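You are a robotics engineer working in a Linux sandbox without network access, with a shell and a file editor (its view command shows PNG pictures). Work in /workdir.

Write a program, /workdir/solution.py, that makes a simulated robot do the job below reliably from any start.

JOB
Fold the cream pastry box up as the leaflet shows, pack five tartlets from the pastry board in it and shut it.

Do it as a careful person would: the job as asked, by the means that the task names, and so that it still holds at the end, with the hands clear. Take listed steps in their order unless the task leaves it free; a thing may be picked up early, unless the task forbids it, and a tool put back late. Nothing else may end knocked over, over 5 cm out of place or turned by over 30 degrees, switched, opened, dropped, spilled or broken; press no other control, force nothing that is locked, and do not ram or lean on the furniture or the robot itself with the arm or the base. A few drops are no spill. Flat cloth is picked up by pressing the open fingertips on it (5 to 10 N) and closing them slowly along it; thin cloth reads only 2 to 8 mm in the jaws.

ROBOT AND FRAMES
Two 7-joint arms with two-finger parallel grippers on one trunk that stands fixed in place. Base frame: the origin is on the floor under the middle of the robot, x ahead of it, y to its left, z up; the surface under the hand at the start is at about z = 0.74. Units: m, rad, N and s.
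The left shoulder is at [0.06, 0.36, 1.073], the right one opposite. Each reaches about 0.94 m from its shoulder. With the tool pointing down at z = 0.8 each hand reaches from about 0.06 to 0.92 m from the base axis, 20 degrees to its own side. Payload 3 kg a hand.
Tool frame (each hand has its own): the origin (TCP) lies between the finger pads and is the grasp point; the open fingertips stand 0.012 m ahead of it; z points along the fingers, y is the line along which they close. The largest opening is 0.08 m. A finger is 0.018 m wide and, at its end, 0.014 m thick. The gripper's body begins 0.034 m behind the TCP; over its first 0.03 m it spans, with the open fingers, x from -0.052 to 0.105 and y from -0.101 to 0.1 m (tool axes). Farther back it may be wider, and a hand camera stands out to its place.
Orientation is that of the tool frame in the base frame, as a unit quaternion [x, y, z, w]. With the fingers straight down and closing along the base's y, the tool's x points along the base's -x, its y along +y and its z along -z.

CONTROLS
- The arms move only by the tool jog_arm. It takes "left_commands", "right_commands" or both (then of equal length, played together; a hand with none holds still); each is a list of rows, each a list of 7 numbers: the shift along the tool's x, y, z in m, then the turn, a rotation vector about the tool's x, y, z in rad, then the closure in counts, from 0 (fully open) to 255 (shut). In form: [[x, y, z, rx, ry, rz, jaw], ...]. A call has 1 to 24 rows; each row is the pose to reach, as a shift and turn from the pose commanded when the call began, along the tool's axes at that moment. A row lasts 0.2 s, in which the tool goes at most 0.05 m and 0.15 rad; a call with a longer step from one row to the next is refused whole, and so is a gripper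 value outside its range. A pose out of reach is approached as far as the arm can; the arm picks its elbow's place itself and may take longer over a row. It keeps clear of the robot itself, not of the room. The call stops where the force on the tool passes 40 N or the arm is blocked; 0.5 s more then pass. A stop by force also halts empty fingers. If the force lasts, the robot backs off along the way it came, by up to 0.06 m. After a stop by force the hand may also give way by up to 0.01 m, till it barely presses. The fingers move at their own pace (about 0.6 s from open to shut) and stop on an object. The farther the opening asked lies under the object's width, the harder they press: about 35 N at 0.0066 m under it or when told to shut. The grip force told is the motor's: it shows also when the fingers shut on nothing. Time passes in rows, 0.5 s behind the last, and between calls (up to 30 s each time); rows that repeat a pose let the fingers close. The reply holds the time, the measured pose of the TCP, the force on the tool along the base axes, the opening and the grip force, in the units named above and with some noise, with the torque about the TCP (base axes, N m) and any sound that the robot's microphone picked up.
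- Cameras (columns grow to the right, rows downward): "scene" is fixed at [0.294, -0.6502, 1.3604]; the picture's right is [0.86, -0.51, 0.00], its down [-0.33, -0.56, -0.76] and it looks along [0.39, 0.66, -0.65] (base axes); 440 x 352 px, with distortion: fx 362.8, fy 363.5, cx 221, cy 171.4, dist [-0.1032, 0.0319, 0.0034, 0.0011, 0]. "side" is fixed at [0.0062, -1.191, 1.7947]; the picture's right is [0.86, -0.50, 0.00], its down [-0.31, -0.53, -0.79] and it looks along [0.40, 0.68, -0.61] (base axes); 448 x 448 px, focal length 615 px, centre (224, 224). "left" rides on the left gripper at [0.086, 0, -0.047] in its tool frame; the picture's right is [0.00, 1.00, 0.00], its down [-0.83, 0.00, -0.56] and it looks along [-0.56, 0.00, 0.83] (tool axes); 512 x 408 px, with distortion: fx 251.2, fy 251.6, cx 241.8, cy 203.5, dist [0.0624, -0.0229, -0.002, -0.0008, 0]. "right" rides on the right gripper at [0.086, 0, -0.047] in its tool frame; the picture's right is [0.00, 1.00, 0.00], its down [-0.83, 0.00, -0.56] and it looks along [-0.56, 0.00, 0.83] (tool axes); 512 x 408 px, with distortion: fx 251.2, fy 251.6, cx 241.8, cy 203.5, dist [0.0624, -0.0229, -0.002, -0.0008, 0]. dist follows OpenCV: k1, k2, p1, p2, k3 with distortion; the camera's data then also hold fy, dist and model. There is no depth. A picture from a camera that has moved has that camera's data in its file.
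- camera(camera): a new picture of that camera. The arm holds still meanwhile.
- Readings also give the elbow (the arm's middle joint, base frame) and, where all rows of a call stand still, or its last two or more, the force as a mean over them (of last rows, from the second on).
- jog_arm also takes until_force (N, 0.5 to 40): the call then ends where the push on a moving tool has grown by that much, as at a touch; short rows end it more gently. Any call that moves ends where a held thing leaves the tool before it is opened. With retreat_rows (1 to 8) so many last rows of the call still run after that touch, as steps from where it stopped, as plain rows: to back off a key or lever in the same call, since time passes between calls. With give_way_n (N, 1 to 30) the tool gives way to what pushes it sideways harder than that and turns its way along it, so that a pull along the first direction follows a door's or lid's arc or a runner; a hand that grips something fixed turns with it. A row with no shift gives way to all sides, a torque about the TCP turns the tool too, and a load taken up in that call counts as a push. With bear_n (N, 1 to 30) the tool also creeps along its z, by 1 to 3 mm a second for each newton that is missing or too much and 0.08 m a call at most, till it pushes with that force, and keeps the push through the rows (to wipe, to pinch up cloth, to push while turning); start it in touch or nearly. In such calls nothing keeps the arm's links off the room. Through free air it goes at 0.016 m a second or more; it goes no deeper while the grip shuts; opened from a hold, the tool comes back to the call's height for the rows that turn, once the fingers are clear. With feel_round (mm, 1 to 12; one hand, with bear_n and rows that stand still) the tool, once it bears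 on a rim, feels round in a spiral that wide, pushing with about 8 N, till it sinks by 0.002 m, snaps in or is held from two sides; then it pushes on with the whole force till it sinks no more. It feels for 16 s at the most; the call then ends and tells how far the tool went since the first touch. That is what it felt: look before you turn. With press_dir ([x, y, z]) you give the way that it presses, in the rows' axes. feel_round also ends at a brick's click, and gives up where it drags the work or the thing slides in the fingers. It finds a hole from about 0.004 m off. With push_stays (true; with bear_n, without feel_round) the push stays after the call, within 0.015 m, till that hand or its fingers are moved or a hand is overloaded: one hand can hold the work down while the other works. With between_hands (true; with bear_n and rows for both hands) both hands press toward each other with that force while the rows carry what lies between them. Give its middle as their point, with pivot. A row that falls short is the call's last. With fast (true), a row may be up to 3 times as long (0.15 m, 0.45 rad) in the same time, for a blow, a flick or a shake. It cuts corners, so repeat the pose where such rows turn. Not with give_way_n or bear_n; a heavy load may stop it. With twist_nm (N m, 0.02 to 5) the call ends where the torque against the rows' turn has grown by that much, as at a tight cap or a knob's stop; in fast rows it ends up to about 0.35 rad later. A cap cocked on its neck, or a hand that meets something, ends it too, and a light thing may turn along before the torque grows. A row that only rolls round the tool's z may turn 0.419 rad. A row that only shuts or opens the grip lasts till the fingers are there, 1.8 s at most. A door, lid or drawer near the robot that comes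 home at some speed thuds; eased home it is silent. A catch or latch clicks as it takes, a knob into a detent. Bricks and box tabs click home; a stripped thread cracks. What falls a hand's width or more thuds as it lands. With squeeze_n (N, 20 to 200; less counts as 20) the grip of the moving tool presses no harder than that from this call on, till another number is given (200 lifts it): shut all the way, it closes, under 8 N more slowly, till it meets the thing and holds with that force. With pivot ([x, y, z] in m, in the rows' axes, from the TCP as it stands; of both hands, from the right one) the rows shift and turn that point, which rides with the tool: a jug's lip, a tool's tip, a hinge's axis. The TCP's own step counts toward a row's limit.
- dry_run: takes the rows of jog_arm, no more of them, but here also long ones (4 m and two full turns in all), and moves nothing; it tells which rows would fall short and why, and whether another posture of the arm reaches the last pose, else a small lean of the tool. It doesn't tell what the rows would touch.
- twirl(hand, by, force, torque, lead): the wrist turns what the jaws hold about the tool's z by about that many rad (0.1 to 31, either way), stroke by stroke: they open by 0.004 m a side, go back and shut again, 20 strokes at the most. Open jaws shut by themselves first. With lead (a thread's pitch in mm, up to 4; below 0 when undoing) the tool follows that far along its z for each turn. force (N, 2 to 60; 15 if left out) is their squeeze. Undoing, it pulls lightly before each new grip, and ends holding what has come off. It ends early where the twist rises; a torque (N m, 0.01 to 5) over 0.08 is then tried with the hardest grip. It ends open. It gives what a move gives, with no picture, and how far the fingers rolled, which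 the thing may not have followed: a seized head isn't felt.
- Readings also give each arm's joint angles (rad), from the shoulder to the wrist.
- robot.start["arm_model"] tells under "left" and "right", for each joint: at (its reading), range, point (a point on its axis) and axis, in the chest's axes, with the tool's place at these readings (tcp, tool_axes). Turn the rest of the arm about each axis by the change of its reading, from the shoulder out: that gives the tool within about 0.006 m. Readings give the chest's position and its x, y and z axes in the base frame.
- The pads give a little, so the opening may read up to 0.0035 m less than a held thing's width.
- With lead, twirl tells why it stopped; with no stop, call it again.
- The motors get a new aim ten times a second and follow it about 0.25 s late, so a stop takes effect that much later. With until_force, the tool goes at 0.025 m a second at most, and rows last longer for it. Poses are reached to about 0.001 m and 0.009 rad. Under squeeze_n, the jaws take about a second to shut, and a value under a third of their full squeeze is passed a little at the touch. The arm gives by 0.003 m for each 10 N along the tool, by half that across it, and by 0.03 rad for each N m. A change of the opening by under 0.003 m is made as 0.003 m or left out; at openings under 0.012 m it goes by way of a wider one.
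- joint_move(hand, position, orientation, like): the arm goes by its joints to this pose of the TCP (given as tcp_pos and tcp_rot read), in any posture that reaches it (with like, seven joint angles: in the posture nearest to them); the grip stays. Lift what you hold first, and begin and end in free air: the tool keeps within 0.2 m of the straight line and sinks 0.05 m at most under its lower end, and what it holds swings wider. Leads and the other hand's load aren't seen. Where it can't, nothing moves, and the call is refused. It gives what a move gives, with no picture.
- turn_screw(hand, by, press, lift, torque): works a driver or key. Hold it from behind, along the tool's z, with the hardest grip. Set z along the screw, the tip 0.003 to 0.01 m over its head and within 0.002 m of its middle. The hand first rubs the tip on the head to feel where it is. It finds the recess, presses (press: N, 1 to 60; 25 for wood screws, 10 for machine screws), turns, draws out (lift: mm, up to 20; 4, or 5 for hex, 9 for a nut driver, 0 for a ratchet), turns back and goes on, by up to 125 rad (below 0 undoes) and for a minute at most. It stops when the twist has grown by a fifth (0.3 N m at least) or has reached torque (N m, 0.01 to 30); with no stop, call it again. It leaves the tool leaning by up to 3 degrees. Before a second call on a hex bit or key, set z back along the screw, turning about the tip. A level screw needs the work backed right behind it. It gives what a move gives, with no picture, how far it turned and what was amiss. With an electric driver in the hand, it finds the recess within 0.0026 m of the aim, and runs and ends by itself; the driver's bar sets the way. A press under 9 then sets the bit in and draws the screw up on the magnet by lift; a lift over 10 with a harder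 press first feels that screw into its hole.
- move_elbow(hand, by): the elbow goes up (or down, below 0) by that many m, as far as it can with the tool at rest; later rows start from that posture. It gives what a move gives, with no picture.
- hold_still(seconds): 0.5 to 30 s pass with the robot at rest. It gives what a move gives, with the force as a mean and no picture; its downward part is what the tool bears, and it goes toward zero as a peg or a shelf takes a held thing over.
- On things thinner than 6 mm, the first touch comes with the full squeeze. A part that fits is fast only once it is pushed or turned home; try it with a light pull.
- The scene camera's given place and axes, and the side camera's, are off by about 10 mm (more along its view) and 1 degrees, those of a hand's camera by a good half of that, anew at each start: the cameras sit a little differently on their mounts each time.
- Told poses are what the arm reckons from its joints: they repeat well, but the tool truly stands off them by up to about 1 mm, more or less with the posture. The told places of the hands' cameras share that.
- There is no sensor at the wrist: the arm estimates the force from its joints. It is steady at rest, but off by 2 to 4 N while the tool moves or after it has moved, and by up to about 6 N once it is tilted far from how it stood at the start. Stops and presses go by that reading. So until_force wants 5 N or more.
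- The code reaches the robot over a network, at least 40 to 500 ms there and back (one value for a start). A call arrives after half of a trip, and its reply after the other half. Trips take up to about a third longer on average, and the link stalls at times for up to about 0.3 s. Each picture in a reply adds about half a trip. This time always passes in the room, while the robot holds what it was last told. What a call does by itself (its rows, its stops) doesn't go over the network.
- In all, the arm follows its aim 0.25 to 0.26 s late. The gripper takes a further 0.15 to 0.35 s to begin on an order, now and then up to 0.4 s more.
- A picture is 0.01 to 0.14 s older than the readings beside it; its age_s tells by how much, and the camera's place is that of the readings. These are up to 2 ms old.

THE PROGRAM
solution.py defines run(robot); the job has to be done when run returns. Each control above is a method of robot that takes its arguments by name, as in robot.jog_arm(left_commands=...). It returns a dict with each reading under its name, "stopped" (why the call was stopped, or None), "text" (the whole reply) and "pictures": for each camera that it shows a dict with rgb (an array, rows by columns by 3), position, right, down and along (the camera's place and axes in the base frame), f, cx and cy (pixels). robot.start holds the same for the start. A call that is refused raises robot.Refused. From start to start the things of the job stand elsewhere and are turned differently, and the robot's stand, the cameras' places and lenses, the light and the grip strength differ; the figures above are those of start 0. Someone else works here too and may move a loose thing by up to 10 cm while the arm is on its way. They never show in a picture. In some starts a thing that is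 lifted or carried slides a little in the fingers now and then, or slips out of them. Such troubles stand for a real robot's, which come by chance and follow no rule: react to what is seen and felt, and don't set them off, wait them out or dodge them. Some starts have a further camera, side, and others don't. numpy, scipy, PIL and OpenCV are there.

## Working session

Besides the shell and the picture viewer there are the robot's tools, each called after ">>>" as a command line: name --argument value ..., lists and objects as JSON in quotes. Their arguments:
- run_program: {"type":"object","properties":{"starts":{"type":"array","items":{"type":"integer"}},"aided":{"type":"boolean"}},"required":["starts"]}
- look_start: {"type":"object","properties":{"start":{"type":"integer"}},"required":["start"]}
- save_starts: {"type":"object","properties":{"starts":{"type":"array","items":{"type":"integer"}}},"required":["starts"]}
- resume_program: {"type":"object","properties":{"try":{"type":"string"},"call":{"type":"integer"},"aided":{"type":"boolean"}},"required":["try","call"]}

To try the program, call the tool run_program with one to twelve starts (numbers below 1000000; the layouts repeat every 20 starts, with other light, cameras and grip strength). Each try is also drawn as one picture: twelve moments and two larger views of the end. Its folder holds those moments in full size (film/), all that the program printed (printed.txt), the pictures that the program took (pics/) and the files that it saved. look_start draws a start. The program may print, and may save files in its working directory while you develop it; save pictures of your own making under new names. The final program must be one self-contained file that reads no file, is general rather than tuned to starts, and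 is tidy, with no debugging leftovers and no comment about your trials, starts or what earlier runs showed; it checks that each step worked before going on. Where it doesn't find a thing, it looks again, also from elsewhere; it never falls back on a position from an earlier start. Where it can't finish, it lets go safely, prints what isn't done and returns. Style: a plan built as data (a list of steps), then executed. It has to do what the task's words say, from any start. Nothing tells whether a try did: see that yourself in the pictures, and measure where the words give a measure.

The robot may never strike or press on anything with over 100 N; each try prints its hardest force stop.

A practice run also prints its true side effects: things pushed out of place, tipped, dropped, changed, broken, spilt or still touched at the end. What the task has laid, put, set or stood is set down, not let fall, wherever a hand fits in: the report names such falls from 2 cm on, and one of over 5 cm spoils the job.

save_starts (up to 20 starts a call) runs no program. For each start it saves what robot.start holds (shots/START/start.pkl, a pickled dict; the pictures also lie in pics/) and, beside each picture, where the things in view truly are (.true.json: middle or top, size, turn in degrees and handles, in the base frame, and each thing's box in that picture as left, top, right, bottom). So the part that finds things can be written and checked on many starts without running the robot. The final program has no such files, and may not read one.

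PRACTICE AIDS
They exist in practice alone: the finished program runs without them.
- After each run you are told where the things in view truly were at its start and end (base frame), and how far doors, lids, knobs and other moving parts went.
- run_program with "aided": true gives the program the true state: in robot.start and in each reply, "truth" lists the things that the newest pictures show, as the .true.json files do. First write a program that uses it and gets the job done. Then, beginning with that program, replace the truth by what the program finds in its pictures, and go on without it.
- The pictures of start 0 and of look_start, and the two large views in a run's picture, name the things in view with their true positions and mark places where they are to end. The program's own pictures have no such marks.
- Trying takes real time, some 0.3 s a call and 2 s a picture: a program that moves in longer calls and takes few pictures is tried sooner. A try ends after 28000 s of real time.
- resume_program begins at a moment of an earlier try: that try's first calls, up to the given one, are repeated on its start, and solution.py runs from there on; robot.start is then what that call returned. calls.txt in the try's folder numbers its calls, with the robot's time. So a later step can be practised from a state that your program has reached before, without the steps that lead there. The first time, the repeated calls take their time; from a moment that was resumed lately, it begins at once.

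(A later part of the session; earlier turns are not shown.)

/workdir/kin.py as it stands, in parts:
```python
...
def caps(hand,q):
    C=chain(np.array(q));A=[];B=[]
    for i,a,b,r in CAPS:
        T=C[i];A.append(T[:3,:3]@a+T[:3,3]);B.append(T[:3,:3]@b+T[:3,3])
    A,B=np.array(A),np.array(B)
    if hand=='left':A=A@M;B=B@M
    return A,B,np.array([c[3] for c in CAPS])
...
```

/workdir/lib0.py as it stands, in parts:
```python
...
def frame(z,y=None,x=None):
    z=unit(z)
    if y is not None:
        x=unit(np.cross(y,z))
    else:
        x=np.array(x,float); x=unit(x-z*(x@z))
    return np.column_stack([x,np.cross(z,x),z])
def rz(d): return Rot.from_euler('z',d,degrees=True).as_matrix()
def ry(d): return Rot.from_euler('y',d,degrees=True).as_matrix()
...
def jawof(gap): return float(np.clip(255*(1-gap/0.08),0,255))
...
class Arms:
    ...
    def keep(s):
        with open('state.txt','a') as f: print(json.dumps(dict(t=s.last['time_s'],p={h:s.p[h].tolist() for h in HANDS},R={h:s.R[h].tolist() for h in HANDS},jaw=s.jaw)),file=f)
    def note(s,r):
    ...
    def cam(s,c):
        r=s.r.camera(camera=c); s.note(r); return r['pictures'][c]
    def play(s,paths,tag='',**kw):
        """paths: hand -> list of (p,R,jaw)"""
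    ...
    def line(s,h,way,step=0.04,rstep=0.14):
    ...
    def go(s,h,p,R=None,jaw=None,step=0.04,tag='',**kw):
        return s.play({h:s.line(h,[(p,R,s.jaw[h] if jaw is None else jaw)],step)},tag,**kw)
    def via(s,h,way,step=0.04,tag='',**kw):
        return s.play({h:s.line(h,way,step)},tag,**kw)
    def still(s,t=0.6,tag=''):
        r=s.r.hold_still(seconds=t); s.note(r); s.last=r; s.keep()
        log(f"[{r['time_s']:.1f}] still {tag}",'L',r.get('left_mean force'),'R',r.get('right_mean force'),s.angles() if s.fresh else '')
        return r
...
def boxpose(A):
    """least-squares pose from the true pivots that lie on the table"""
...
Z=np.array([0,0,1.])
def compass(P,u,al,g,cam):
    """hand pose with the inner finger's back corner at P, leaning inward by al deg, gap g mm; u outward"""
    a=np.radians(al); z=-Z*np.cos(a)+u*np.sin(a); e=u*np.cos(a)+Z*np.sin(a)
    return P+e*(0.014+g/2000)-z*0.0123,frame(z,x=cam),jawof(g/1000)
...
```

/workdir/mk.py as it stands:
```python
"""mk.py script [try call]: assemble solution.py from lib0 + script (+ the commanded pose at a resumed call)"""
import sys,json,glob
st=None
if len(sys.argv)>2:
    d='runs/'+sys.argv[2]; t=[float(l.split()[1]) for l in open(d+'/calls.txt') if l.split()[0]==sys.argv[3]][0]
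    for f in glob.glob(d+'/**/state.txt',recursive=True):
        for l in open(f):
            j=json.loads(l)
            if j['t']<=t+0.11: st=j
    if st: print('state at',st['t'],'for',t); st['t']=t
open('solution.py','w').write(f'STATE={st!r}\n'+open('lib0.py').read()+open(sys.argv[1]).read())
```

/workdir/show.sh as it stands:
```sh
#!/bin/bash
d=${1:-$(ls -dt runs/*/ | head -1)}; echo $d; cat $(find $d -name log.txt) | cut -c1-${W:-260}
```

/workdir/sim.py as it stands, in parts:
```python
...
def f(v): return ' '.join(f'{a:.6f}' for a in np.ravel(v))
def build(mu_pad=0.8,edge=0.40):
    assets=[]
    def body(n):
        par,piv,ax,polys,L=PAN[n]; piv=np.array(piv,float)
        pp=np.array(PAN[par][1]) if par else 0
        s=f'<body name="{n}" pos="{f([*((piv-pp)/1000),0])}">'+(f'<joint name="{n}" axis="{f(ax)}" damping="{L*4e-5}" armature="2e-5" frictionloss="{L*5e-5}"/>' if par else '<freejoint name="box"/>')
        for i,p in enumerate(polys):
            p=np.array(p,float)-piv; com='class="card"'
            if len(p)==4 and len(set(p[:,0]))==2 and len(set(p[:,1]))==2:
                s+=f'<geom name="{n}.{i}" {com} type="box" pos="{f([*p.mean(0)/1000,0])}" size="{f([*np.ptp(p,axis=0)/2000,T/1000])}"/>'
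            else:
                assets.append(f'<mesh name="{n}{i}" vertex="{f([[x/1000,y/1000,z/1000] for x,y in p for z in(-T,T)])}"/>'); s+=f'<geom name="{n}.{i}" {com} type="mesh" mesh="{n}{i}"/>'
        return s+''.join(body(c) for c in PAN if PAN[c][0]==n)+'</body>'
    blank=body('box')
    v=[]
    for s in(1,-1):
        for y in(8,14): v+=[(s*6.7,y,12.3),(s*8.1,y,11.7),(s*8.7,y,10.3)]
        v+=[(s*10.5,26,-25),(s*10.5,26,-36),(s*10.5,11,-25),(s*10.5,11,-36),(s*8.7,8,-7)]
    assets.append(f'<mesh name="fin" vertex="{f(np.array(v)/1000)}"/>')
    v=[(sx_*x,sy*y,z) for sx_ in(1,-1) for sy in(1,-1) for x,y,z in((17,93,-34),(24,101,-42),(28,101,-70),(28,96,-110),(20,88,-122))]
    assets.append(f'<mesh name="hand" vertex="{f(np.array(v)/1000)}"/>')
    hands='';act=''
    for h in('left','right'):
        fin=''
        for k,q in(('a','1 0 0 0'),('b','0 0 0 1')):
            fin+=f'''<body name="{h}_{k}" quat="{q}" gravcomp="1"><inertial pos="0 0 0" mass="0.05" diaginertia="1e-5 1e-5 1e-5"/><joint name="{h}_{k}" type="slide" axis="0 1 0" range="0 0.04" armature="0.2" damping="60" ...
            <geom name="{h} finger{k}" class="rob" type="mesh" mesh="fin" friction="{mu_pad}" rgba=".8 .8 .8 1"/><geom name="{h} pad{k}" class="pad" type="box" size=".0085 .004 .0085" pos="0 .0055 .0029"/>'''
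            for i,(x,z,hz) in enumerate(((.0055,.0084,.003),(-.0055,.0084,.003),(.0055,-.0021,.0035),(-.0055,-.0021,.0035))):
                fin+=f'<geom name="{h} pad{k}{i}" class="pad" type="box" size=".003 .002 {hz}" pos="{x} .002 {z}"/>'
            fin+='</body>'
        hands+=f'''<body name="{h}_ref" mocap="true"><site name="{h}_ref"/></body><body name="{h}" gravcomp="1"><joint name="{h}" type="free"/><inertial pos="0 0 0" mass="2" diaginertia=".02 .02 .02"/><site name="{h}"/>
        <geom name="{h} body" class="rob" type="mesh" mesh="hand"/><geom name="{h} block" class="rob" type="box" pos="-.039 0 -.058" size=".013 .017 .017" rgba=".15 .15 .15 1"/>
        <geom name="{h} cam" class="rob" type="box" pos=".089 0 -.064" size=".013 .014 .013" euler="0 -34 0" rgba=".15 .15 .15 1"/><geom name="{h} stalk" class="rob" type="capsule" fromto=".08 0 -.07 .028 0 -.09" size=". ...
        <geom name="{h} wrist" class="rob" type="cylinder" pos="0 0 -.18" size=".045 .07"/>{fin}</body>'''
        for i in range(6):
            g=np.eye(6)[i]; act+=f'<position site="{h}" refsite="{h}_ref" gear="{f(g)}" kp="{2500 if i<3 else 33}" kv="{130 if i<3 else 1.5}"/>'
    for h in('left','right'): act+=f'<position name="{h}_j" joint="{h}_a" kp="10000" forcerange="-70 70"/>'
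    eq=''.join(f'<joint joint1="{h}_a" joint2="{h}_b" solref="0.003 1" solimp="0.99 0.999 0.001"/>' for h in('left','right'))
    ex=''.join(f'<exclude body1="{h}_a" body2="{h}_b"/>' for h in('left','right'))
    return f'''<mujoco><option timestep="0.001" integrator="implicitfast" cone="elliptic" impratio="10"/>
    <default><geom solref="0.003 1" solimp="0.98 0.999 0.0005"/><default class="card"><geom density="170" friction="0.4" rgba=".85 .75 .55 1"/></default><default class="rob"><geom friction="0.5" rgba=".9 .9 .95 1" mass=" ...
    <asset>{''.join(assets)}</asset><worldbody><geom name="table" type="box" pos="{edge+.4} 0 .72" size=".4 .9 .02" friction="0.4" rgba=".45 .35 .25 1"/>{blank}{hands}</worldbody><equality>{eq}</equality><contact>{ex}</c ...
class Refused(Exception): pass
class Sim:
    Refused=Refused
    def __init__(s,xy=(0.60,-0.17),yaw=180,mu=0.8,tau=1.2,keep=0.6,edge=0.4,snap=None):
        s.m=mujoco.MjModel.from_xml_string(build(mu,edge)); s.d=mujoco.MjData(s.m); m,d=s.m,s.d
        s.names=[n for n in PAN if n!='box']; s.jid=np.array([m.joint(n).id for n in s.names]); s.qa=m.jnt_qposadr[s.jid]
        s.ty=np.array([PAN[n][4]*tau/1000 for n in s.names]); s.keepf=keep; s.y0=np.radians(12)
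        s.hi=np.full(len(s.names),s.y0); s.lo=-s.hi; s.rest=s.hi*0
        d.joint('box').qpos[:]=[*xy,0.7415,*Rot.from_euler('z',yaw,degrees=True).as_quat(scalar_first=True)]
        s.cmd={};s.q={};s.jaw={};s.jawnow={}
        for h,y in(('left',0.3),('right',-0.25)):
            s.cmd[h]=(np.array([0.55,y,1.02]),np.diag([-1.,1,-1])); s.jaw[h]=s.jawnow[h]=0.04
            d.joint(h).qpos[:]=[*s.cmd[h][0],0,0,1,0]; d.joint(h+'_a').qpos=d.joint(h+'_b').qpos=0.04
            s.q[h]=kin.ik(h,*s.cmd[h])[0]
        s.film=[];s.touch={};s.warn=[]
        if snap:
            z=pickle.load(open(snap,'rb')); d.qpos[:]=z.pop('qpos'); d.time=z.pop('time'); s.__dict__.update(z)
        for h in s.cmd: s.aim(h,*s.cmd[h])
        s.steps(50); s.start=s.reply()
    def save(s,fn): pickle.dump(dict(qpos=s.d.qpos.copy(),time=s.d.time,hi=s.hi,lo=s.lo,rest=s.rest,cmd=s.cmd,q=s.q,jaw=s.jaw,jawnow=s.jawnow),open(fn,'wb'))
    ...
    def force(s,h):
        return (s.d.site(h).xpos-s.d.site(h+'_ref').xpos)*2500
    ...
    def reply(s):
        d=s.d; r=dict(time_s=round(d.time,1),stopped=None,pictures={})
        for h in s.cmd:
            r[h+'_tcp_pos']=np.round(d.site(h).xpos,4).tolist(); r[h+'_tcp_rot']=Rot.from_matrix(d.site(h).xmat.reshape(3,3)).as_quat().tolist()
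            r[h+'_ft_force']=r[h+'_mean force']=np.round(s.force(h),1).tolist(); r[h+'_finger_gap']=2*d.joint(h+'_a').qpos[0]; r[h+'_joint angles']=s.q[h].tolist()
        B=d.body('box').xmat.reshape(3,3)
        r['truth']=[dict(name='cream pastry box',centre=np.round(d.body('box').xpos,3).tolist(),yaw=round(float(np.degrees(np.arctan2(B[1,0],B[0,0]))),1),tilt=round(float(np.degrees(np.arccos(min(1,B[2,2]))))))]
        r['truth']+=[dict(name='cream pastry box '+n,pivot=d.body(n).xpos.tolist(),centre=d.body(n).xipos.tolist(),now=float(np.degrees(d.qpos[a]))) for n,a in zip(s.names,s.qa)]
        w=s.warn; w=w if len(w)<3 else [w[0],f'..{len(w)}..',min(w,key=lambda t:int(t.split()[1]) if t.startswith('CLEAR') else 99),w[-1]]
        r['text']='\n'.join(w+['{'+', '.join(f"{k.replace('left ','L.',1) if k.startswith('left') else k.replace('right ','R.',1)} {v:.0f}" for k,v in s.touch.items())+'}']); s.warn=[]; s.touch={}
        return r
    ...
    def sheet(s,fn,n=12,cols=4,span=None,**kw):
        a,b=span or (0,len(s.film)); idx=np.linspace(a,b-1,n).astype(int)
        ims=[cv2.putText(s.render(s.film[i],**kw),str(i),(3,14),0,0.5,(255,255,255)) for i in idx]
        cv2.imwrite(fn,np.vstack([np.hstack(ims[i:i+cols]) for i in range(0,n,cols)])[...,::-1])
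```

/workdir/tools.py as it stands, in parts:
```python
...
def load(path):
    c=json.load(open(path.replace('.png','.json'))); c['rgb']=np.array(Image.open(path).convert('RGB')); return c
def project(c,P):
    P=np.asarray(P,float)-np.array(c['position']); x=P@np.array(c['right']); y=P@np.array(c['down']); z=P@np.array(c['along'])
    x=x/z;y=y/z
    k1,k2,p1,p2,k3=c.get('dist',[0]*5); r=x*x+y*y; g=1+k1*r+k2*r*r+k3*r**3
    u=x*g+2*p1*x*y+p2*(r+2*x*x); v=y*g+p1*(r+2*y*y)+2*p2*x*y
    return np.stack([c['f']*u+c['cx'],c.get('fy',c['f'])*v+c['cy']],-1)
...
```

```bash
cd /workdir && cat > e.py <<'E'
def run(robot):
    A=Arms(robot); h='right'
    for lean,press,step,d in ((0,4,0.003,(0,-.04)),(0,4,0.008,(0,-.04)),(0,2,0.008,(-.04,0)),(38,4,0.003,(0,-.04)),(38,4,0.012,(0,-.04))):
        o,B=boxpose(A); R=B@ry(lean)@frame(-Z,x=[-1,0,0]) if lean else frame(-Z,x=B[:,0])
        if lean: R=frame(-Z*np.cos(np.radians(lean))-B[:,0]*np.sin(np.radians(lean)),x=-B[:,0]) 
        if lean: R=frame(-Z*np.cos(np.radians(lean))-B[:,1]*np.sin(np.radians(lean)),x=-B[:,1])
        low=max(12.3*np.cos(np.radians(lean))+6.7*np.sin(np.radians(lean)),11.4*np.cos(np.radians(lean))+8.5*np.sin(np.radians(lean)))
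        p=o+B@np.array([0,.04,0])+Z*(3+low)/1000
        A.via(h,[(p+Z*0.05,R,0),(p+Z*0.008,)])
        A.go(h,p-Z*press/1000,step=0.003,tag=f'press lean{lean} step{step}')
        A.go(h,A.p[h]+[*d,0],step=step,tag='drag'); A.still()
        A.go(h,A.p[h]+Z*0.04,tag='up')
    # rotation, slow
    o,B=boxpose(A); R=frame(-Z,x=B[:,0]); p=o+B@np.array([0,.05,0])+Z*0.0153
    A.via(h,[(p+Z*0.05,R,0),(p+Z*0.008,)]); A.go(h,p-Z*0.004,step=0.003,tag='press')
    A.play({h:A.line(h,[(A.p[h],rz(20)@R)],rstep=0.04)},tag='turn 20'); A.go(h,A.p[h]+Z*0.04,tag='up')
    # bare table
    p=np.array([0.45,-0.2,0.7523]); R=frame(-Z,x=[-1,0,0])
    A.via(h,[(p+Z*0.05,R,0),(p+Z*0.008,)]); A.go(h,p-Z*0.006,step=0.003,tag='press table')
    A.go(h,A.p[h]+[0,0.03,0],step=0.002,tag='slide'); A.still()
    A.go(h,A.p[h]-[0,0.03,0],step=0.002,tag='slide'); A.still()
    A.go(h,A.p[h]+Z*0.04,tag='up')
E
python3 mk.py e.py
```

```text
(no output)
```

>>> run_program --starts '[0]' --aided true

```text
start 0: the program ran to its end; ended at 64 s after 36 calls; force stops 0; side effects: none; picture: runs/013_start0/film.png
truly, at the start (base frame, m): cream pastry box middle [0.665, -0.058, 0.741], turned 169.0 degrees; tartlet middle [0.637, 0.191, 0.761], turned -83.0 degrees; cream pastry box inside top [0.665, -0.059, 0.743], turned 169.0 degrees; tartlet middle [0.717, 0.164, 0.761], turned -58.0 degrees; tartlet middle [0.557, 0.217, 0.761], turned -108.0 degrees; tartlet middle [0.702, 0.253, 0.761], turned -8.0 degrees; tartlet middle [0.622, 0.28, 0.761], turned -33.0 degrees; cream pastry box back wall middle [0.646, -0.154, 0.741], turned to -0.0 degrees (shut 90.0, open 0.0); cream pastry box right back ear middle [0.528, -0.131, 0.741], turned to 0.0 degrees (shut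 90.0, open 0.0); cream pastry box right lid wing middle [0.52, -0.228, 0.741], turned to 0.0 degrees (shut 90.0, open 0.0); cream pastry box lid middle [0.629, -0.246, 0.741], turned to 0.0 degrees (shut 90.0, open 0.0); cream pastry box right side middle [0.546, -0.035, 0.741], turned to 0.0 degrees (shut 90.0, open 0.0); cream pastry box lid flap middle [0.612, -0.333, 0.741], turned to 0.0 degrees (shut 90.0, open 0.0); cream pastry box left back ear middle [0.765, -0.176, 0.741], turned to 0.0 degrees (shut 90.0, open 0.0); cream pastry box left lid wing middle [0.736, -0.269, 0.741], turned to 0.0 degrees (shut 90.0, open 0.0); cream pastry box left side middle [0.783, -0.081, 0.741], turned to 0.0 degrees (shut 90.0, open 0.0)
truly, at the end (base frame, m): cream pastry box middle [0.65, -0.164, 0.742], turned 171.0 degrees; tartlet middle [0.637, 0.191, 0.761], turned -83.0 degrees; cream pastry box inside top [0.65, -0.166, 0.743], turned 171.0 degrees; tartlet middle [0.717, 0.164, 0.761], turned -58.0 degrees; tartlet middle [0.557, 0.217, 0.761], turned -108.0 degrees; tartlet middle [0.702, 0.253, 0.761], turned -8.0 degrees; tartlet middle [0.622, 0.28, 0.761], turned -33.0 degrees; cream pastry box right back ear middle [0.517, -0.243, 0.742], turned to 0.0 degrees (shut 90.0, open 0.0); cream pastry box right side middle [0.531, -0.146, 0.742], turned to 0.0 degrees (shut 90.0, open 0.0); cream pastry box right lid wing middle [0.512, -0.34, 0.742], turned to 0.0 degrees (shut 90.0, open 0.0); cream pastry box right front ear middle [0.547, -0.047, 0.742], turned to 0.0 degrees (shut 90.0, open 0.0); cream pastry box back wall middle [0.636, -0.262, 0.741], turned to -0.0 degrees (shut 90.0, open 0.0); cream pastry box lid middle [0.621, -0.353, 0.741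], turned to 0.0 degrees (shut 90.0, open 0.0); cream pastry box front wall middle [0.665, -0.067, 0.742], turned to 0.0 degrees (shut 90.0, open 0.0); cream pastry box wall top middle [0.67, -0.04, 0.742], turned to 0.0 degrees (shut 90.0, open 0.0); cream pastry box lid flap middle [0.608, -0.441, 0.742], turned to 0.0 degrees (shut 90.0, open 0.0)
truly, parts that move: cream pastry box back wall turns from 90 (shut) to 0 (open) degrees: -0 at the start, -0 to -0 on the way, -0 at the end; cream pastry box right back ear turns from 90 (shut) to 0 (open) degrees: 0 at the start, 0 to 0 on the way, 0 at the end; cream pastry box right lid wing turns from 90 (shut) to 0 (open) degrees: 0 at the start, 0 to 0 on the way, 0 at the end; cream pastry box lid turns from 90 (shut) to 0 (open) degrees: 0 at the start, 0 to 0 on the way, 0 at the end; cream pastry box right side turns from 90 (shut) to 0 (open) degrees: 0 at the start, 0 to 0 on the way, 0 at the end; cream pastry box lid flap turns from 90 (shut) to 0 (open) degrees: 0 at the start, 0 to 0 on the way, 0 at the end; cream pastry box left back ear turns from 90 (shut) to 0 (open) degrees: 0 at the start, 0 to 0 on the way, 0 at the end; cream pastry box left lid wing turns from 90 (shut) to 0 (open) degrees: 0 at the start, 0 to 0 on the way, 0 at the end
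```

```bash
cd /workdir && ./show.sh
```

```text
runs/013_start0/
[2.2]  r: e[-0.2 -0.5 -0.1] 0.3 F[-0.3  0.5  1.1] g80.0  | box [0.665, -0.058, 0.741] 169.0 t0 
[3.8] press lean0 step0.003 r: e[0.3 0.5 3.6] 0.2 F[-2.4  0.8  8.6] g80.0  | box [0.665, -0.058, 0.741] 169.0 t0 
[7.3] drag r: e[0.7 2.2 3.6] 0.1 F[-3.1  2.6  7.7] g79.8  | box [0.668, -0.078, 0.741] 169.0 t0 
[8.5] still  L [-0.13, 1.76, -0.54] R [-3.1, 2.6, 7.52] box [0.668, -0.078, 0.741] 169.0 t0 
[9.5] up r: e[-0.2 -0.4 -0.4] 0.1 F[-0.8  0.4  0.9] g80.0  | box [0.668, -0.078, 0.741] 169.0 t0 
[10.8]  r: e[-0.2 -0.4  0.3] 0.2 F[0.9 0.6 1.9] g80.0  | box [0.668, -0.078, 0.741] 169.0 t0 
[12.4] press lean0 step0.008 r: e[0.2 0.  3.7] 0.3 F[-2.7 -0.5 10.1] g80.0  | box [0.668, -0.078, 0.741] 169.0 t0 
[14.2] drag r: e[0.2 2.  3.7] 0.3 F[0.  3.7 8.2] g80.0  | box [0.67, -0.099, 0.741] 170.0 t0 
[15.4] still  L [-0.42, 0.68, 0.58] R [-0.46, 3.75, 9.25] box [0.67, -0.1, 0.741] 170.0 t0 
[16.5] up r: e[-0.5 -0.1 -0.4] 0.2 F[-0.4  0.3  0.6] g80.0  | box [0.67, -0.1, 0.742] 170.0 t0 
[17.7]  r: e[ 0.2 -0.   0.5] 0.0 F[-0.4 -0.3  2.1] g80.0  | box [0.67, -0.1, 0.742] 170.0 t0 
[19.1] press lean0 step0.008 r: e[-0.1 -0.3  1.7] 0.1 F[-2.3 -0.7  6.4] g80.0  | box [0.67, -0.1, 0.741] 170.0 t0 
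[21.0] drag r: e[ 0.3 -0.1  1.8] 0.1 F[ 1.8 -0.6  8.4] g80.0  | box [0.653, -0.099, 0.741] 169.0 t0 
[22.2] still  L [0.82, -0.27, 0.66] R [1.64, -0.36, 8.18] box [0.653, -0.099, 0.741] 169.0 t0 
[23.2] up r: e[-0.1  0.1 -0.1] 0.0 F[ 0.9 -0.5 -1.7] g80.0  | box [0.653, -0.099, 0.742] 169.0 t0 
[26.9]  r: e[ 0.3 -0.3  0.7] 0.3 F[-0.9  3.   2.2] g80.0  | box [0.653, -0.099, 0.742] 169.0 t0 
[28.5] press lean38 step0.003 r: e[ 0.3 -0.4  4.3] 0.2 F[-3.5  2.7 10.9] g80.0  | box [0.653, -0.099, 0.741] 169.0 t0 
[31.9] drag r: e[-0.2  2.7  4.4] 0.3 F[-0.6  7.5 12.1] g80.0  | box [0.652, -0.134, 0.741] 170.0 t0 
[33.2] still  L [-1.1, 1.21, 0.56] R [-0.63, 7.27, 12.22] box [0.652, -0.134, 0.741] 170.0 t0 
[34.2] up r: e[-0.4 -0.4 -0.6] 0.2 F[-0.2  1.3 -1.5] g80.0  | box [0.651, -0.134, 0.742] 170.0 t0 
[35.4]  r: e[ 0.2 -0.4  0.3] 0.1 F[-1.2  2.3  1.3] g80.0  | box [0.651, -0.134, 0.742] 170.0 t0 
[37.1] press lean38 step0.012 r: e[-0.1 -0.5  4.2] 0.1 F[-3.4  1.6 12.9] g80.0  | box [0.651, -0.134, 0.741] 170.0 t0 
[38.5] drag r: e[0.1 3.  4.5] 0.4 F[-0.9  7.2 10.5] g80.0  | box [0.651, -0.163, 0.741] 170.0 t0 
[39.7] still  L [0.02, 0.94, 0.92] R [-1.16, 6.96, 12.23] box [0.651, -0.163, 0.741] 170.0 t0 
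[40.8] up r: e[-0.2 -0.3 -0.7] 0.1 F[-0.7  1.8  0.8] g80.0  | box [0.651, -0.164, 0.742] 170.0 t0 
[44.4]  r: e[-0.6 -0.2  0.1] 0.2 F[ 0.3 -0.6  1.8] g80.0  | box [0.651, -0.164, 0.742] 170.0 t0 
[46.0] press r: e[ 0.1 -0.1  3.7] 0.2 F[-3.  -0.3 10.3] g80.0  | box [0.651, -0.164, 0.741] 170.0 t0 
[48.5] turn 20 r: e[ 1.2 -0.   3.7] 0.6 F[0.5 0.8 9.9] g80.0  | box [0.651, -0.164, 0.741] 171.0 t0 
[49.5] up r: e[-0.5 -0.5 -0.6] 0.2 F[1.  0.  1.7] g80.0  | box [0.65, -0.164, 0.742] 171.0 t0 
[51.5]  r: e[-0.5  0.  -0.2] 0.2 F[1.  1.  0.7] g80.0  | box [0.65, -0.164, 0.742] 171.0 t0 
[53.2] press table r: e[-0.5 -0.2  5.9] 0.0 F[-4.5 -2.7 18.7] g80.0  | box [0.65, -0.164, 0.742] 171.0 t0 
[56.8] slide r: e[1.5 0.4 5.7] 0.0 F[-3.9 -0.7 19.6] g80.0  | box [0.65, -0.164, 0.742] 171.0 t0 
[58.0] still  L [2.02, -0.9, -0.66] R [-1.83, 0.72, 17.06] box [0.65, -0.164, 0.742] 171.0 t0 
[61.6] slide r: e[1.2 1.3 5.8] 0.1 F[-1.6  1.3 17.4] g79.8  | box [0.65, -0.164, 0.742] 171.0 t0 
[62.9] still  L [0.25, -1.35, -0.35] R [-2.07, -0.09, 18.42] box [0.65, -0.164, 0.742] 171.0 t0 
[63.9] up r: e[-0.3  0.1 -0.1] 0.2 F[-0.7  0.2 -0.1] g80.0  | box [0.65, -0.164, 0.742] 171.0 t0 
```

```bash
cd /workdir
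python3 - <<'E'
import re
s=open('lib0.py').read(); s=s[:s.index('def compass(')]; open('lib0.py','w').write(s)
s=open('sim.py').read()
s=s.replace('mu_pad=0.8,edge','mu_pad=1.0,edge').replace('mu=0.8,tau','mu=1.0,tau')
s=s.replace('''for y in(8,14): v+=[(s*6.7,y,12.3),(s*8.1,y,11.7),(s*8.7,y,10.3)]''','''for y in(1,14): v+=[(s*6.7,y,12.1),(s*8.1,y,11.7),(s*8.7,y,10.3)]''')
s=s.replace('mesh="fin" friction="{mu_pad}"','mesh="fin" friction="0.05"').replace('pos="0 .0055 .0029"','pos="0 .0055 .0034"').replace('(.0055,.0084,.003),(-.0055,.0084,.003)','(.0055,.009,.003),(-.0055,.009,.003)')
s=s.replace('density="170" friction="0.4"','density="170" friction="0.45"').replace('<geom friction="0.5" rgba=".9 .9 .95 1"','<geom friction="0.3" rgba=".9 .9 .95 1"').replace('size=".4 .9 .02" friction="0.4"','size=".4 .9 .02" friction="0.05"')
s=s.replace('solref="0.003 1" solimp="0.98 0.999 0.0005"','solref="0.005 1" solimp="0.97 0.999 0.0005"')
s=s.replace("r[h+'_joint angles']=s.q[h].tolist()","r[h+'_joint angles']=s.q[h].tolist(); r[h+'_gripper_force']=round(abs(d.actuator(h+'_j').force[0])/2,1)")
open('sim.py','w').write(s)
E
cat > ops.py <<'E'
X=np.array([1.,0,0]); Y=np.array([0,1.,0])
cosd=lambda a:np.cos(np.radians(a)); sind=lambda a:np.sin(np.radians(a))
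TIP,HALF=12.0,8.5
class Job:
    def __init__(s,robot):
        s.A=Arms(robot); s.look()
    def look(s):
        s.o,s.B=boxpose(s.A)
    def pose(s,pt,across,side,gap,lean=0,tilt=0,pad=0):
        """pt (box mm): the low point of the tips' middle, or of the pad on the +across (pad=1) / -across (pad=-1) side"""
        T=Rot.from_rotvec(np.cross(across,Z)*np.radians(tilt)).as_matrix()
        z=T@(-Z*cosd(lean)-side*sind(lean)); x=T@(side*cosd(lean)-Z*sind(lean))
        p=np.array(pt,float)-T@across*pad*gap/2-z*TIP+Z*HALF*abs(sind(lean))
        return s.o+s.B@p/1000,s.B@frame(z,x=x),jawof(gap/1000)
    def az(s,h,R):
        a=np.degrees(np.arctan2(R[1,0],R[0,0])); lo=70 if h=='right' else -70
        return (a-lo)%360+lo
    def route(s,h,goal,safe=0.86):
        A=s.A; p0,R0=A.p[h],A.R[h]; p,R,j=goal
        a=np.array([*p0[:2],max(p0[2],safe)]); b=np.array([*p[:2],max(p[2],safe)])
        way=[(a,R0,A.jaw[h])] if a[2]>p0[2]+1e-4 else []
        a0,a1=s.az(h,R0),s.az(h,R)
        if abs(a1-a0)>120: m=(a0+a1)/2; way.append(((a+b)/2,frame(-Z,x=[cosd(m),sind(m),0]),j))
        return A.line(h,way+[(b,R,j),(p,R,j)],0.045)
    def move(s,tag='',**goals):
        return s.A.play({h:s.route(h,g) for h,g in goals.items()},tag)
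    def park(s,h):
        return (np.array([0.5,0.12 if h=='left' else -0.5,0.97]),frame(-Z,x=[0,1 if h=='left' else -1,0]),0)
    def hold(s,h,xy,across,side,gap,lean,press=10):
        A=s.A
        s.move('to hold',**{h:s.pose((*xy,9),across,side,gap,lean)})
        A.via(h,[s.pose((*xy,3-press),across,side,gap,lean)],step=0.003,tag='hold')
    def lift(s,h,dz=0.012):
        s.A.go(h,s.A.p[h]+Z*(dz+0.01),step=0.008,tag='lift')
    def drag(s,goal,yaw,at=(0,40),side=None):
        A=s.A; h='right'
        s.hold(h,at,Y,-X,80,-38,press=4)
        s.look(); T=rz(yaw)@s.B.T
        A.play({h:A.line(h,[(np.array([*goal,0.74])+T@(A.p[h]-s.o),T@A.R[h])],0.006,0.04)},'drag')
        s.lift(h); s.look()
    def raise_panel(s,h,name,hinge,u,side,L,end,lean=20,pre=13):
        A=s.A; hinge=np.array([*hinge,0.])
        at=lambda r,z:s.pose(hinge+u*r+Z*z,u,side,80,lean,-2.5,pad=1)
        s.move('to edge',**{h:at(L+7,8)})
        rest=0
        for d,top in((11,25),(9,50)):
            A.via(h,[at(L+6,3),at(L+5,0),at(L*cosd(rest)-d,0)],step=0.003,tag='in')
            A.via(h,[at(L*cosd(t)-d*min(1,(60-t)/35),L*(sind(t)-sind(rest))) for t in np.linspace(rest,top,8)[1:]],tag=f'arc{top}')
            if top<45:
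                A.via(h,[at(L+6,L*sind(top)-8),at(L+7,6)],step=0.01,tag='release'); s.look(); rest=A.parts[name]['now'] if name in A.fresh else 8
        s.look(); r=L-9
        A.via(h,[at(L*cosd(t)+1.5,L*sind(t)-9) if t<=90 else at(r*cosd(t)+1.5*sind(t),1.5+r*sind(t)-1.5*cosd(t)) for t in np.linspace(55,end,int((end-55)/6))],tag=f'push{end}')
        A.via(h,[at(r*cosd(end)+8,r*sind(end)+10),at(4,L+2),at(22,L+14)],step=0.012,tag='off')
    def ear(s,h,sx,sy,gap_end):
        A=s.A; u=X*sx; side=Y*sy
        at=lambda x,y,g,z=16:s.pose((sx*x,sy*y,z),u,side,g,0,0,pad=-1)
        s.move('to ear',**{h:at(142,112,10,30)})
        A.via(h,[at(142,112,10),at(112,112,10)],step=0.008,tag='ear touch')
        A.via(h,[at(92,112,44),at(80,104,60),at(68,90,76),at(64,70,76),at(66,50,76),at(72,38,70)],step=0.007,tag='ear sweep')
        c=lambda g:s.pose((sx*(98-g/2+1.5),sy*40,16),u,side,g)
        A.via(h,[c(46),c(30),c(gap_end),c(gap_end),c(gap_end),c(gap_end)],step=0.006,tag='ear pinch')
        A.via(h,[c(50),c(50),c(50),at(66,40,60,40),at(66,40,60,70)],step=0.015,tag='ear off')
E
cat > e.py <<'E'
exec(open('ops.py').read())
def run(robot):
    J=Job(robot); A=J.A
    J.move(left=J.park('left'))
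    for sx,name in((1,'right side'),(-1,'left side')):
        J.hold('left',(-35*sx,-45),X,-Y,80,12)
        J.raise_panel('right',name,(96.5*sx,18),X*sx,Y,48,135)
        J.lift('left'); J.look()
    robot.save('tmp/sides.pkl')
E
cat > t1.py <<'E'
import time,sys
STATE=None
exec(open('lib0.py').read()); log=lambda *a:print(*[str(x)[:330] for x in a])
from sim import Sim
robot=Sim((0.61,-0.22),180,snap=sys.argv[2] if len(sys.argv)>2 else None)
exec(open(sys.argv[1]).read())
t=time.time(); run(robot); robot.sheet('tmp/a.png',**globals().get('VIEW',dict(eye=(0.35,-0.35,0.25))))
E
python3 t1.py e.py
```

```text
[3.1]  l: e[0. 0. 0.] 0.0 F[-0. -0. -0.] g80.0  | box [0.61, -0.22, 0.741] 180.0 t0  {}
[5.9] to hold l: e[-0.  0. -0.] 0.0 F[ 0. -0.  0.] g80.0  | box [0.61, -0.22, 0.741] 180.0 t0  CLEAR 0 barend hand ..3.. CLEAR -32 barend hand CLEAR -13 barend hand {}
[7.6] hold l: e[-0.  -0.1  9.9] 0.2 F[ 0.  -0.1 24.6] g80.0  | box [0.61, -0.22, 0.741] 180.0 t0  {L.pada|box 12, L.padb|box 12}
[11.0] to edge r: e[ 0.  0. -0.] 0.0 F[ 0. -0.  0.] g80.0  | box [0.61, -0.22, 0.741] -180.0 t0  CLEAR -11 barend barend {L.pada|box 12, L.padb|box 12}
[13.5] in r: e[-6.6 -1.5 -0. ] 0.5 F[-16.5  -3.6   0.1] g81.2  | box [0.613, -0.22, 0.741] -179.2 t0  CLEAR -12 barend barend ..10.. CLEAR -20 barend barend CLEAR -20 barend barend {L.pada|box 12, L.padb|box 13, R.pada|table 3, R.pada|right side 17}
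[15.4] arc25 r: e[-5.8 -1.   1.2] 0.6 F[-14.4  -2.5   2.9] g81.1  | box [0.614, -0.22, 0.741] -179.1 t0 RS=26 CLEAR -18 barend barend ..7.. CLEAR -18 barend barend CLEAR -7 barend barend {L.pada|box 11, L.padb|box 13, R.pada|right side 16}
[16.7] release r: e[ 0.  0. -0.] 0.0 F[0. 0. 0.] g80.0  | box [0.614, -0.22, 0.741] -179.1 t0 RS=8 CLEAR -8 barend barend ..4.. CLEAR -12 barend barend CLEAR -12 barend barend {L.pada|box 12, L.padb|box 13, R.pada|right side 8}
[19.3] in r: e[-6.7 -1.   0.8] 0.5 F[-16.7  -2.6   2. ] g81.2  | box [0.615, -0.22, 0.741] -178.6 t0 RS=9 CLEAR -13 barend barend ..10.. CLEAR -19 barend barend CLEAR -19 barend barend {L.pada|box 12, L.padb|box 13, R.pada|table 5, R.pada|right side 17}
[21.2] arc50 r: e[-2.  -0.7  0.1] 0.2 F[-4.9 -1.8  0.1] g80.4  | box [0.615, -0.22, 0.741] -178.5 t0 RS=50 CLEAR -17 barend barend ..7.. CLEAR -17 barend barend CLEAR -0 barend barend {L.pada|box 11, L.padb|box 13, R.pada|right side 17}
[24.3] push135 r: e[-1.5  0.   1.6] 0.4 F[-3.9 -0.   4. ] g80.3  | box [0.615, -0.22, 0.741] -178.5 t0 RBE=-1 RFE=-1 RS=131 CLEAR 0 barend barend ..13.. CLEAR 0 barend barend CLEAR -0 barend barend {L.pada|box 12, L.padb|box 13, R.pada|right side 6}
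[26.0] off r: e[-0. -0. -0.] 0.0 F[ 0.  0. -0.] g80.0  | box [0.615, -0.22, 0.741] -178.5 t0 RS=71 CLEAR 4 barend barend CLEAR 6 barend barend {L.pada|box 12, L.padb|box 13, R.pada|right side 4}
[27.1] lift l: e[-0.  0. -0.] 0.0 F[ 0.  0. -0.] g80.0  | box [0.615, -0.22, 0.741] -178.5 t0 RS=71 {L.pada|box 7, L.padb|box 8}
[29.2] to hold l: e[-0.  0. -0.] 0.0 F[-0.  0.  0.] g80.0  | box [0.615, -0.22, 0.741] -178.5 t0 RS=71 CLEAR -10 barend barend ..7.. CLEAR -23 barend barend CLEAR 4 barend barend {}
[30.9] hold l: e[-0.7  0.1 10. ] 0.5 F[-1.7  0.4 25. ] g80.2  | box [0.615, -0.22, 0.741] -178.5 t0 RS=70 {L.body|right side 12, L.pada|box 14}
[33.2] to edge r: e[ 0. -0. -0.] 0.0 F[-0. -0.  0.] g80.0  | box [0.615, -0.22, 0.741] -178.5 t0 RS=68 {L.pada|box 15, L.body|right side 11, L.padb|box 8}
[35.7] in r: e[ 7.  -1.3 -0. ] 0.5 F[17.5 -3.4  0.1] g81.2  | box [0.612, -0.22, 0.741] -179.2 t0 RS=67 {L.pada|box 14, L.padb|box 11, L.body|right side 3, R.padb|table 1, R.padb|left side 18}
[37.6] arc25 r: e[ 6.1 -0.9  1.3] 0.7 F[15.2 -2.3  3.3] g81.1  | box [0.611, -0.22, 0.741] -179.4 t0 LS=26 RS=67 {L.pada|box 14, L.padb|box 10, L.body|right side 2, R.padb|left side 17}
[38.9] release r: e[ 0. -0. -0.] 0.0 F[-0. -0.  0.] g80.0  | box [0.612, -0.22, 0.741] -179.4 t0 LS=8 RS=67 {L.pada|box 14, L.padb|box 9, L.body|right side 2, R.padb|left side 9}
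[41.1] in r: e[ 6.9 -0.8  0.8] 0.5 F[17.1 -2.1  2.1] g81.2  | box [0.61, -0.22, 0.741] -179.8 t0 LS=9 RS=67 {L.pada|box 14, L.padb|box 9, L.body|right side 2, R.padb|table 0, R.padb|left side 17}
[43.0] arc50 r: e[ 2.  -0.7  0.1] 0.2 F[ 5.  -1.6  0.2] g80.5  | box [0.61, -0.22, 0.741] -179.8 t0 LS=50 RS=67 {L.pada|box 14, L.padb|box 9, L.body|right side 2, R.padb|left side 17}
[46.1] push135 r: e[ 1.6 -0.   1.6] 0.4 F[4.  0.1 4. ] g80.4  | box [0.61, -0.22, 0.741] -179.9 t0 LBE=-1 LFE=-1 LS=131 RS=67 CLEAR 8 l7 barend ..4.. CLEAR 2 l7 barend CLEAR 2 l7 barend {L.pada|box 14, L.padb|box 9, L.body|right side 2, R.padb|left side 6}
[47.8] off r: e[-0. -0. -0.] 0.0 F[-0. -0. -0.] g80.0  | box [0.61, -0.22, 0.741] -179.9 t0 LS=71 RS=67 CLEAR 6 l7 barend {L.pada|box 14, L.padb|box 10, L.body|right side 2, R.padb|left side 4}
[48.9] lift l: e[-0.  0. -0.] 0.0 F[-0.  0. -0.] g80.0  | box [0.611, -0.221, 0.741] -179.9 t0 LS=71 RS=71 {L.pada|box 9, L.padb|box 6, L.body|right side 1}
```

```bash
cd /workdir && sed -i "s/jaw=s.jaw)),file=f)/jaw=s.jaw,q={h:s.last[h+'_joint angles'] for h in HANDS})),file=f)/" lib0.py && cat > e.py <<'E'
exec(open('ops.py').read())
def run(robot):
    J=Job(robot); A=J.A
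    J.move(left=J.park('left'),right=J.park('right'))
    J.hold('left',(-40,-45),X,-Y,80,20)
    J.raise_panel('right','right side',(96.5,18),X,Y,48,137,lean=22)
    J.lift('left'); J.look()
    J.hold('left',(30,-50),X,-Y,80,5)
    J.raise_panel('right','left side',(-96.5,25),-X,Y,48,137,lean=24)
    robot.save('tmp/sides.pkl')
    for sx in(-1,1): J.look(); J.ear('right',sx,1,14)
    J.move(right=J.park('right')); J.lift('left'); J.move(left=J.park('left'))
    J.look(); J.hold('right',(0,140),X,Y,80,12)
    for sx in(-1,1): J.look(); J.ear('left',sx,-1,17)
    robot.save('tmp/ears.pkl')
E
cat > t1.py <<'E'
import time,sys,re
STATE=None
exec(open('lib0.py').read())
def log(*a):
    t=' '.join(str(x) for x in a); t=re.sub(r'e\[[^\]]*\] [\d.]+ ','',t); t=t.replace(', 0.741]',']').replace('  ',' ')
    print(t[:300])
from sim import Sim
robot=Sim((0.61,-0.22),180,snap=sys.argv[2] if len(sys.argv)>2 else None)
exec(open(sys.argv[1]).read())
t=time.time(); run(robot); robot.sheet('tmp/a.png',**globals().get('VIEW',dict(eye=(0.35,-0.35,0.25))))
E
python3 t1.py e.py | grep -E "CLEAR|REACH|LOW|FORCE|body|cam|block|ear"
```

```text
[12.5] in r: F[-16.5 -3.7  0.1] g81.2 | box [0.613, -0.22] -179.2 t0 CLEAR 7 barend barend ..10.. CLEAR 0 barend barend CLEAR 0 barend barend {L.pada|box 12, L.padb|box 13, R.pada|table 5, R.pada|right side 17}
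[14.4] arc25 r: F[-14.5 -2.6  3. ] g81.1 | box [0.614, -0.22] -179.1 t0 RS=26 CLEAR 2 barend barend ..5.. CLEAR 2 barend barend CLEAR 8 barend barend {L.pada|box 11, L.padb|box 13, R.pada|right side 16}
[15.7] release r: F[0. 0. 0.] g80.0 | box [0.614, -0.22] -179.1 t0 RS=8 CLEAR 7 barend barend {L.pada|box 11, L.padb|box 13, R.pada|right side 9}
[18.2] in r: F[-16.8 -2.7  2. ] g81.2 | box [0.615, -0.22] -178.6 t0 RS=9 CLEAR 6 barend barend ..10.. CLEAR 1 barend barend CLEAR 1 barend barend {L.pada|box 12, L.padb|box 14, R.pada|table 4, R.pada|right side 18}
[20.2] arc50 r: F[-4.9 -1.8 0.2] g80.5 | box [0.615, -0.22] -178.6 t0 RS=50 CLEAR 4 barend barend CLEAR 6 barend barend {L.pada|box 11, L.padb|box 13, R.pada|right side 17}
[28.2] to hold l: F[-0. -0. 0.] g80.0 | box [0.615, -0.22] -178.5 t0 RS=72 CLEAR 0 barend barend ..6.. CLEAR -17 barend barend CLEAR -2 barend barend {}
[45.3] push137 r: F[4.7 0.1 4.8] g80.4 | box [0.61, -0.22] 179.8 t0 LBE=-2 LFE=-2 LS=132 RS=72 CLEAR 6 l7 barend ..5.. CLEAR -3 l7 barend CLEAR -3 l7 barend {L.fingera|box 4, L.pada|box 9, L.fingerb|box 3, L.padb|box 9, R.padb|left side 7}
[47.0] off r: F[-0. 0. -0.] g80.0 | box [0.61, -0.22] 179.8 t0 LS=72 RS=72 CLEAR 2 l7 barend CLEAR 7 l7 barend {L.fingera|box 4, L.pada|box 9, L.fingerb|box 3, L.padb|box 9, R.padb|left side 4}
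[48.9] to ear r: F[-0. 0. 0.] g10.0 | box [0.61, -0.22] 179.8 t0 LS=72 RS=72 {L.fingera|box 4, L.pada|box 9, L.fingerb|box 3, L.padb|box 9}
[50.6] ear touch r: F[ 1.4 -0.1 0.1] g9.7 | box [0.61, -0.22] 179.8 t0 LBE=10 LS=95 RS=72 {L.fingera|box 4, L.pada|box 9, L.fingerb|box 3, L.padb|box 9, R.fingera|left back ear 1}
[53.9] ear sweep r: F[-0.6 -1.2 0.3] g70.1 | box [0.603, -0.216] 177.6 t0 LBE=154 LS=71 RS=72 CLEAR 6 l6b barend ..12.. CLEAR -38 l7 barend CLEAR -38 l7 barend {L.fingera|box 10, L.pada|box 9, L.fingerb|box 13, L.padb|box 8, R.fingera|left back ear 31, R.pada|left back ear 2}
[57.0] ear pinch r: F[-0.5 0.2 0.2] g14.4 | box [0.604, -0.216] 177.6 t0 LBE=171 LS=75 RS=72 CLEAR -43 l7 barend ..13.. CLEAR -63 l7 barend CLEAR -50 l7 barend {L.fingera|box 4, L.pada|box 9, L.fingerb|box 3, L.padb|box 8, R.pada|left back ear 2, R.padb|left side 2}
[59.3] ear off r: F[ 0. 0. -0.] g60.0 | box [0.604, -0.216] 177.6 t0 LBE=96 LS=72 RS=72 CLEAR -58 l7 barend ..9.. CLEAR -65 l7 barend CLEAR -35 l7 barend {L.fingera|box 4, L.pada|box 9, L.fingerb|box 3, L.padb|box 9, R.pada|left back ear 3, R.padb|left side 2, R.fingera|left back ear 2}
[61.6] to ear r: F[0. 0. 0.] g10.0 | box [0.604, -0.216] 177.6 t0 LBE=95 LS=72 RS=72 CLEAR -7 l7 barend ..4.. CLEAR -13 l7 barend CLEAR 7 barend barend {L.fingera|box 4, L.pada|box 9, L.fingerb|box 3, L.padb|box 9}
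[63.3] ear touch r: F[-1.4 -0.8 0.6] g9.7 | box [0.604, -0.216] 177.6 t0 LBE=95 LS=72 RBE=37 RS=75 CLEAR 1 barend barend ..6.. CLEAR -17 barend barend CLEAR -17 barend barend {L.fingera|box 5, L.pada|box 10, L.fingerb|box 3, L.padb|box 9, L.body|right side 5, R.fingerb|right back ear 3}
[66.6] ear sweep r: F[ 0.4 -1.2 0.2] g70.1 | box [0.604, -0.216] 177.6 t0 LBE=95 LS=72 RBE=148 RS=72 CLEAR -18 barend barend ..14.. CLEAR -52 barend barend CLEAR -51 barend barend {L.fingera|box 5, L.pada|box 10, L.padb|box 9, L.body|right side 5, R.fingerb|right back ear 2, L.fingerb|box 3, R.padb|
[69.7] ear pinch r: F[ 1.3 -0.1 0.5] g14.3 | box [0.605, -0.216] 178.0 t0 LBE=95 LS=72 RBE=167 RS=88 CLEAR -55 barend barend ..13.. CLEAR -71 barend barend CLEAR -62 barend barend {L.fingera|box 8, L.pada|box 12, L.fingerb|box 3, L.padb|box 9, R.padb|right back ear 1, L.body|right side 16, R.pada|ri
[72.0] ear off r: F[ 0. -0. -0.] g60.0 | box [0.605, -0.216] 178.0 t0 LBE=95 LS=72 RBE=93 RS=87 CLEAR -68 barend barend ..9.. CLEAR -71 barend barend CLEAR -13 bar barend {L.fingera|box 7, L.pada|box 5, L.body|right side 13, R.padb|right back ear 1}
[74.3] r: F[-0. -0. 0.] g80.0 | box [0.605, -0.216] 178.0 t0 LBE=95 LS=72 RBE=93 RS=86 {L.fingera|box 7, L.pada|box 5, L.body|right side 13}
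[75.4] lift l: F[-0. 0. -0.] g80.0 | box [0.605, -0.216, 0.742] 178.0 t0 LBE=95 LS=72 RBE=93 RS=72 {L.fingera|box 5, L.pada|box 2, L.body|right side 10}
[84.9] to ear l: F[-0. 0. 0.] g10.0 | box [0.605, -0.216] 178.0 t0 LBE=95 LS=72 RBE=93 RS=72 left REACH 50 q=[ 0.59 1.23 0.01 0.64 -0.01 1.26 -1.01] ..3.. left REACH 50 q=[ 0.59 1.23 0.01 0.64 -0.01 1.26 -1.01] left REACH 36 q=[ 0.59 1.73 0.  0.1 -0.  1.48 -1.01] {R.pada|lid 12, R.padb|lid 12}
[86.6] ear touch l: F[ 1.7 -0.1 0.5] g9.7 | box [0.605, -0.216, 0.742] 178.0 t0 LBE=95 LFE=14 LS=92 RBE=93 RS=72 left REACH 50 q=[ 0.59 1.55 0.  0.35 -0.  1.34 -1.01] ..6.. left REACH 50 q=[ 0.59 1.55 0.  0.35 -0.  1.34 -1.01] left REACH 13 q=[ 0.61 1.32 0.  0.71 -0.  1.1 -0.99] {R.pada|lid 12, R.pa
[89.9] ear sweep l: F[-0.4 1.2 0.2] g70.1 | box [0.605, -0.216] 178.0 t0 LBE=95 LFE=147 LS=72 RBE=93 RS=72 left REACH 12 q=[ 0.62 1.36 0.  0.63 -0.  1.14 -0.99] ..14.. left REACH 12 q=[ 0.62 1.36 0.  0.63 -0.  1.14 -0.99] left REACH 50 q=[ 0.69 1.21 0.  0.9 -0.  1.03 -0.91] {L.fingerb|left front ear
[93.0] ear pinch l: F[0.4 0.4 0.8] g17.6 | box [0.604, -0.217] 178.2 t0 LBE=95 LFE=162 LS=85 RBE=93 RS=72 left REACH 45 q=[ 0.7  0.96 0.  1.36 -0.  0.8 -0.91] ..13.. left REACH 45 q=[ 0.7  0.96 0.  1.36 -0.  0.8 -0.91] left REACH 38 q=[ 0.7  1.7 -0.  0.1  0.  1.43 -0.9 ] {L.padb|left front ear 2, R.
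[95.3] ear off l: F[ 0. -0. -0.] g60.0 | box [0.604, -0.216] 178.1 t0 LBE=95 LFE=91 LS=72 RBE=93 RS=72 left REACH 27 q=[ 0.71 1.73 0.  0.1 -0.  1.46 -0.9 ] ..9.. left REACH 27 q=[ 0.71 1.73 0.  0.1 -0.  1.46 -0.9 ] left REACH 50 q=[ 0.7  1.34 -0.  0.55 0.  1.27 -0.91] {L.pada|left side 3, L.padb|lef
[97.6] to ear l: F[ 0. -0. 0.] g10.0 | box [0.604, -0.216] 178.1 t0 LBE=95 LFE=90 LS=72 RBE=93 RS=72 left REACH 50 q=[ 0.7  1.24 -0.  0.69 0.  1.26 -0.91] CLEAR 5 barend bar {R.pada|lid 12, R.padb|lid 12}
[99.3] ear touch l: F[-1.7 0.  0.5] g9.7 | box [0.605, -0.216, 0.742] 178.1 t0 LBE=95 LFE=90 LS=72 RBE=93 RFE=14 RS=92 {R.pada|lid 12, R.padb|lid 12, L.fingera|right front ear 2}
[102.6] ear sweep l: F[0.5 1.1 0.2] g70.1 | box [0.605, -0.217] 178.1 t0 LBE=95 LFE=90 LS=72 RBE=93 RFE=147 RS=72 {L.fingera|right front ear 2, R.pada|lid 12, R.padb|lid 12, L.pada|right front ear 2}
[105.7] ear pinch l: F[-0.4 0.5 0.8] g17.6 | box [0.605, -0.217] 177.9 t0 LBE=95 LFE=90 LS=72 RBE=93 RFE=162 RS=85 {L.pada|right front ear 2, R.pada|lid 12, R.padb|lid 12, L.padb|right side 8}
[108.0] ear off l: F[-0. -0. -0.] g60.0 | box [0.605, -0.217] 178.0 t0 LBE=95 LFE=90 LS=72 RBE=93 RFE=91 RS=72 {L.pada|right front ear 4, R.pada|lid 12, R.padb|lid 12, L.padb|right side 3, L.fingera|right front ear 5}
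```

```bash
cd /workdir && cat > tmp/ov.py <<'E'
import sys; sys.path.insert(0,'.')
import numpy as np,cv2,pickle,kin,tools
out=[]
for s,c in((0,'side'),(5,'side'),(9,'side'),(3,'scene')):
    st=pickle.load(open(f'shots/{s}/start.pkl','rb')); cam=tools.load(f'shots/{s}/pics/000_{c}.png'); im=cv2.resize(cam['rgb'],None,fx=1.6,fy=1.6)
    for h in('left','right'):
        A,B,r=kin.caps(h,st[h+'_joint angles'])
        for a,b,rr,n in zip(A,B,r,kin.NAMES):
            if n not in('barend','bar','l6','l7'):continue
            for p in(a,b):
                z=(p-cam['position'])@cam['along']; u=tools.project(cam,p)*1.6
                if z>0.1: cv2.circle(im,tuple(int(v) for v in u),int(rr/z*cam['f']*1.6),(255,0,0) if n.startswith('bar') else (0,255,0),1)
    out.append(cv2.resize(im,(700,int(700*im.shape[0]/im.shape[1])))[:450])
cv2.imwrite('tmp/a.png',np.vstack([np.hstack(out[:2]),np.hstack(out[2:])])[...,::-1])
E
python3 tmp/ov.py
```

```text
(no output)
```

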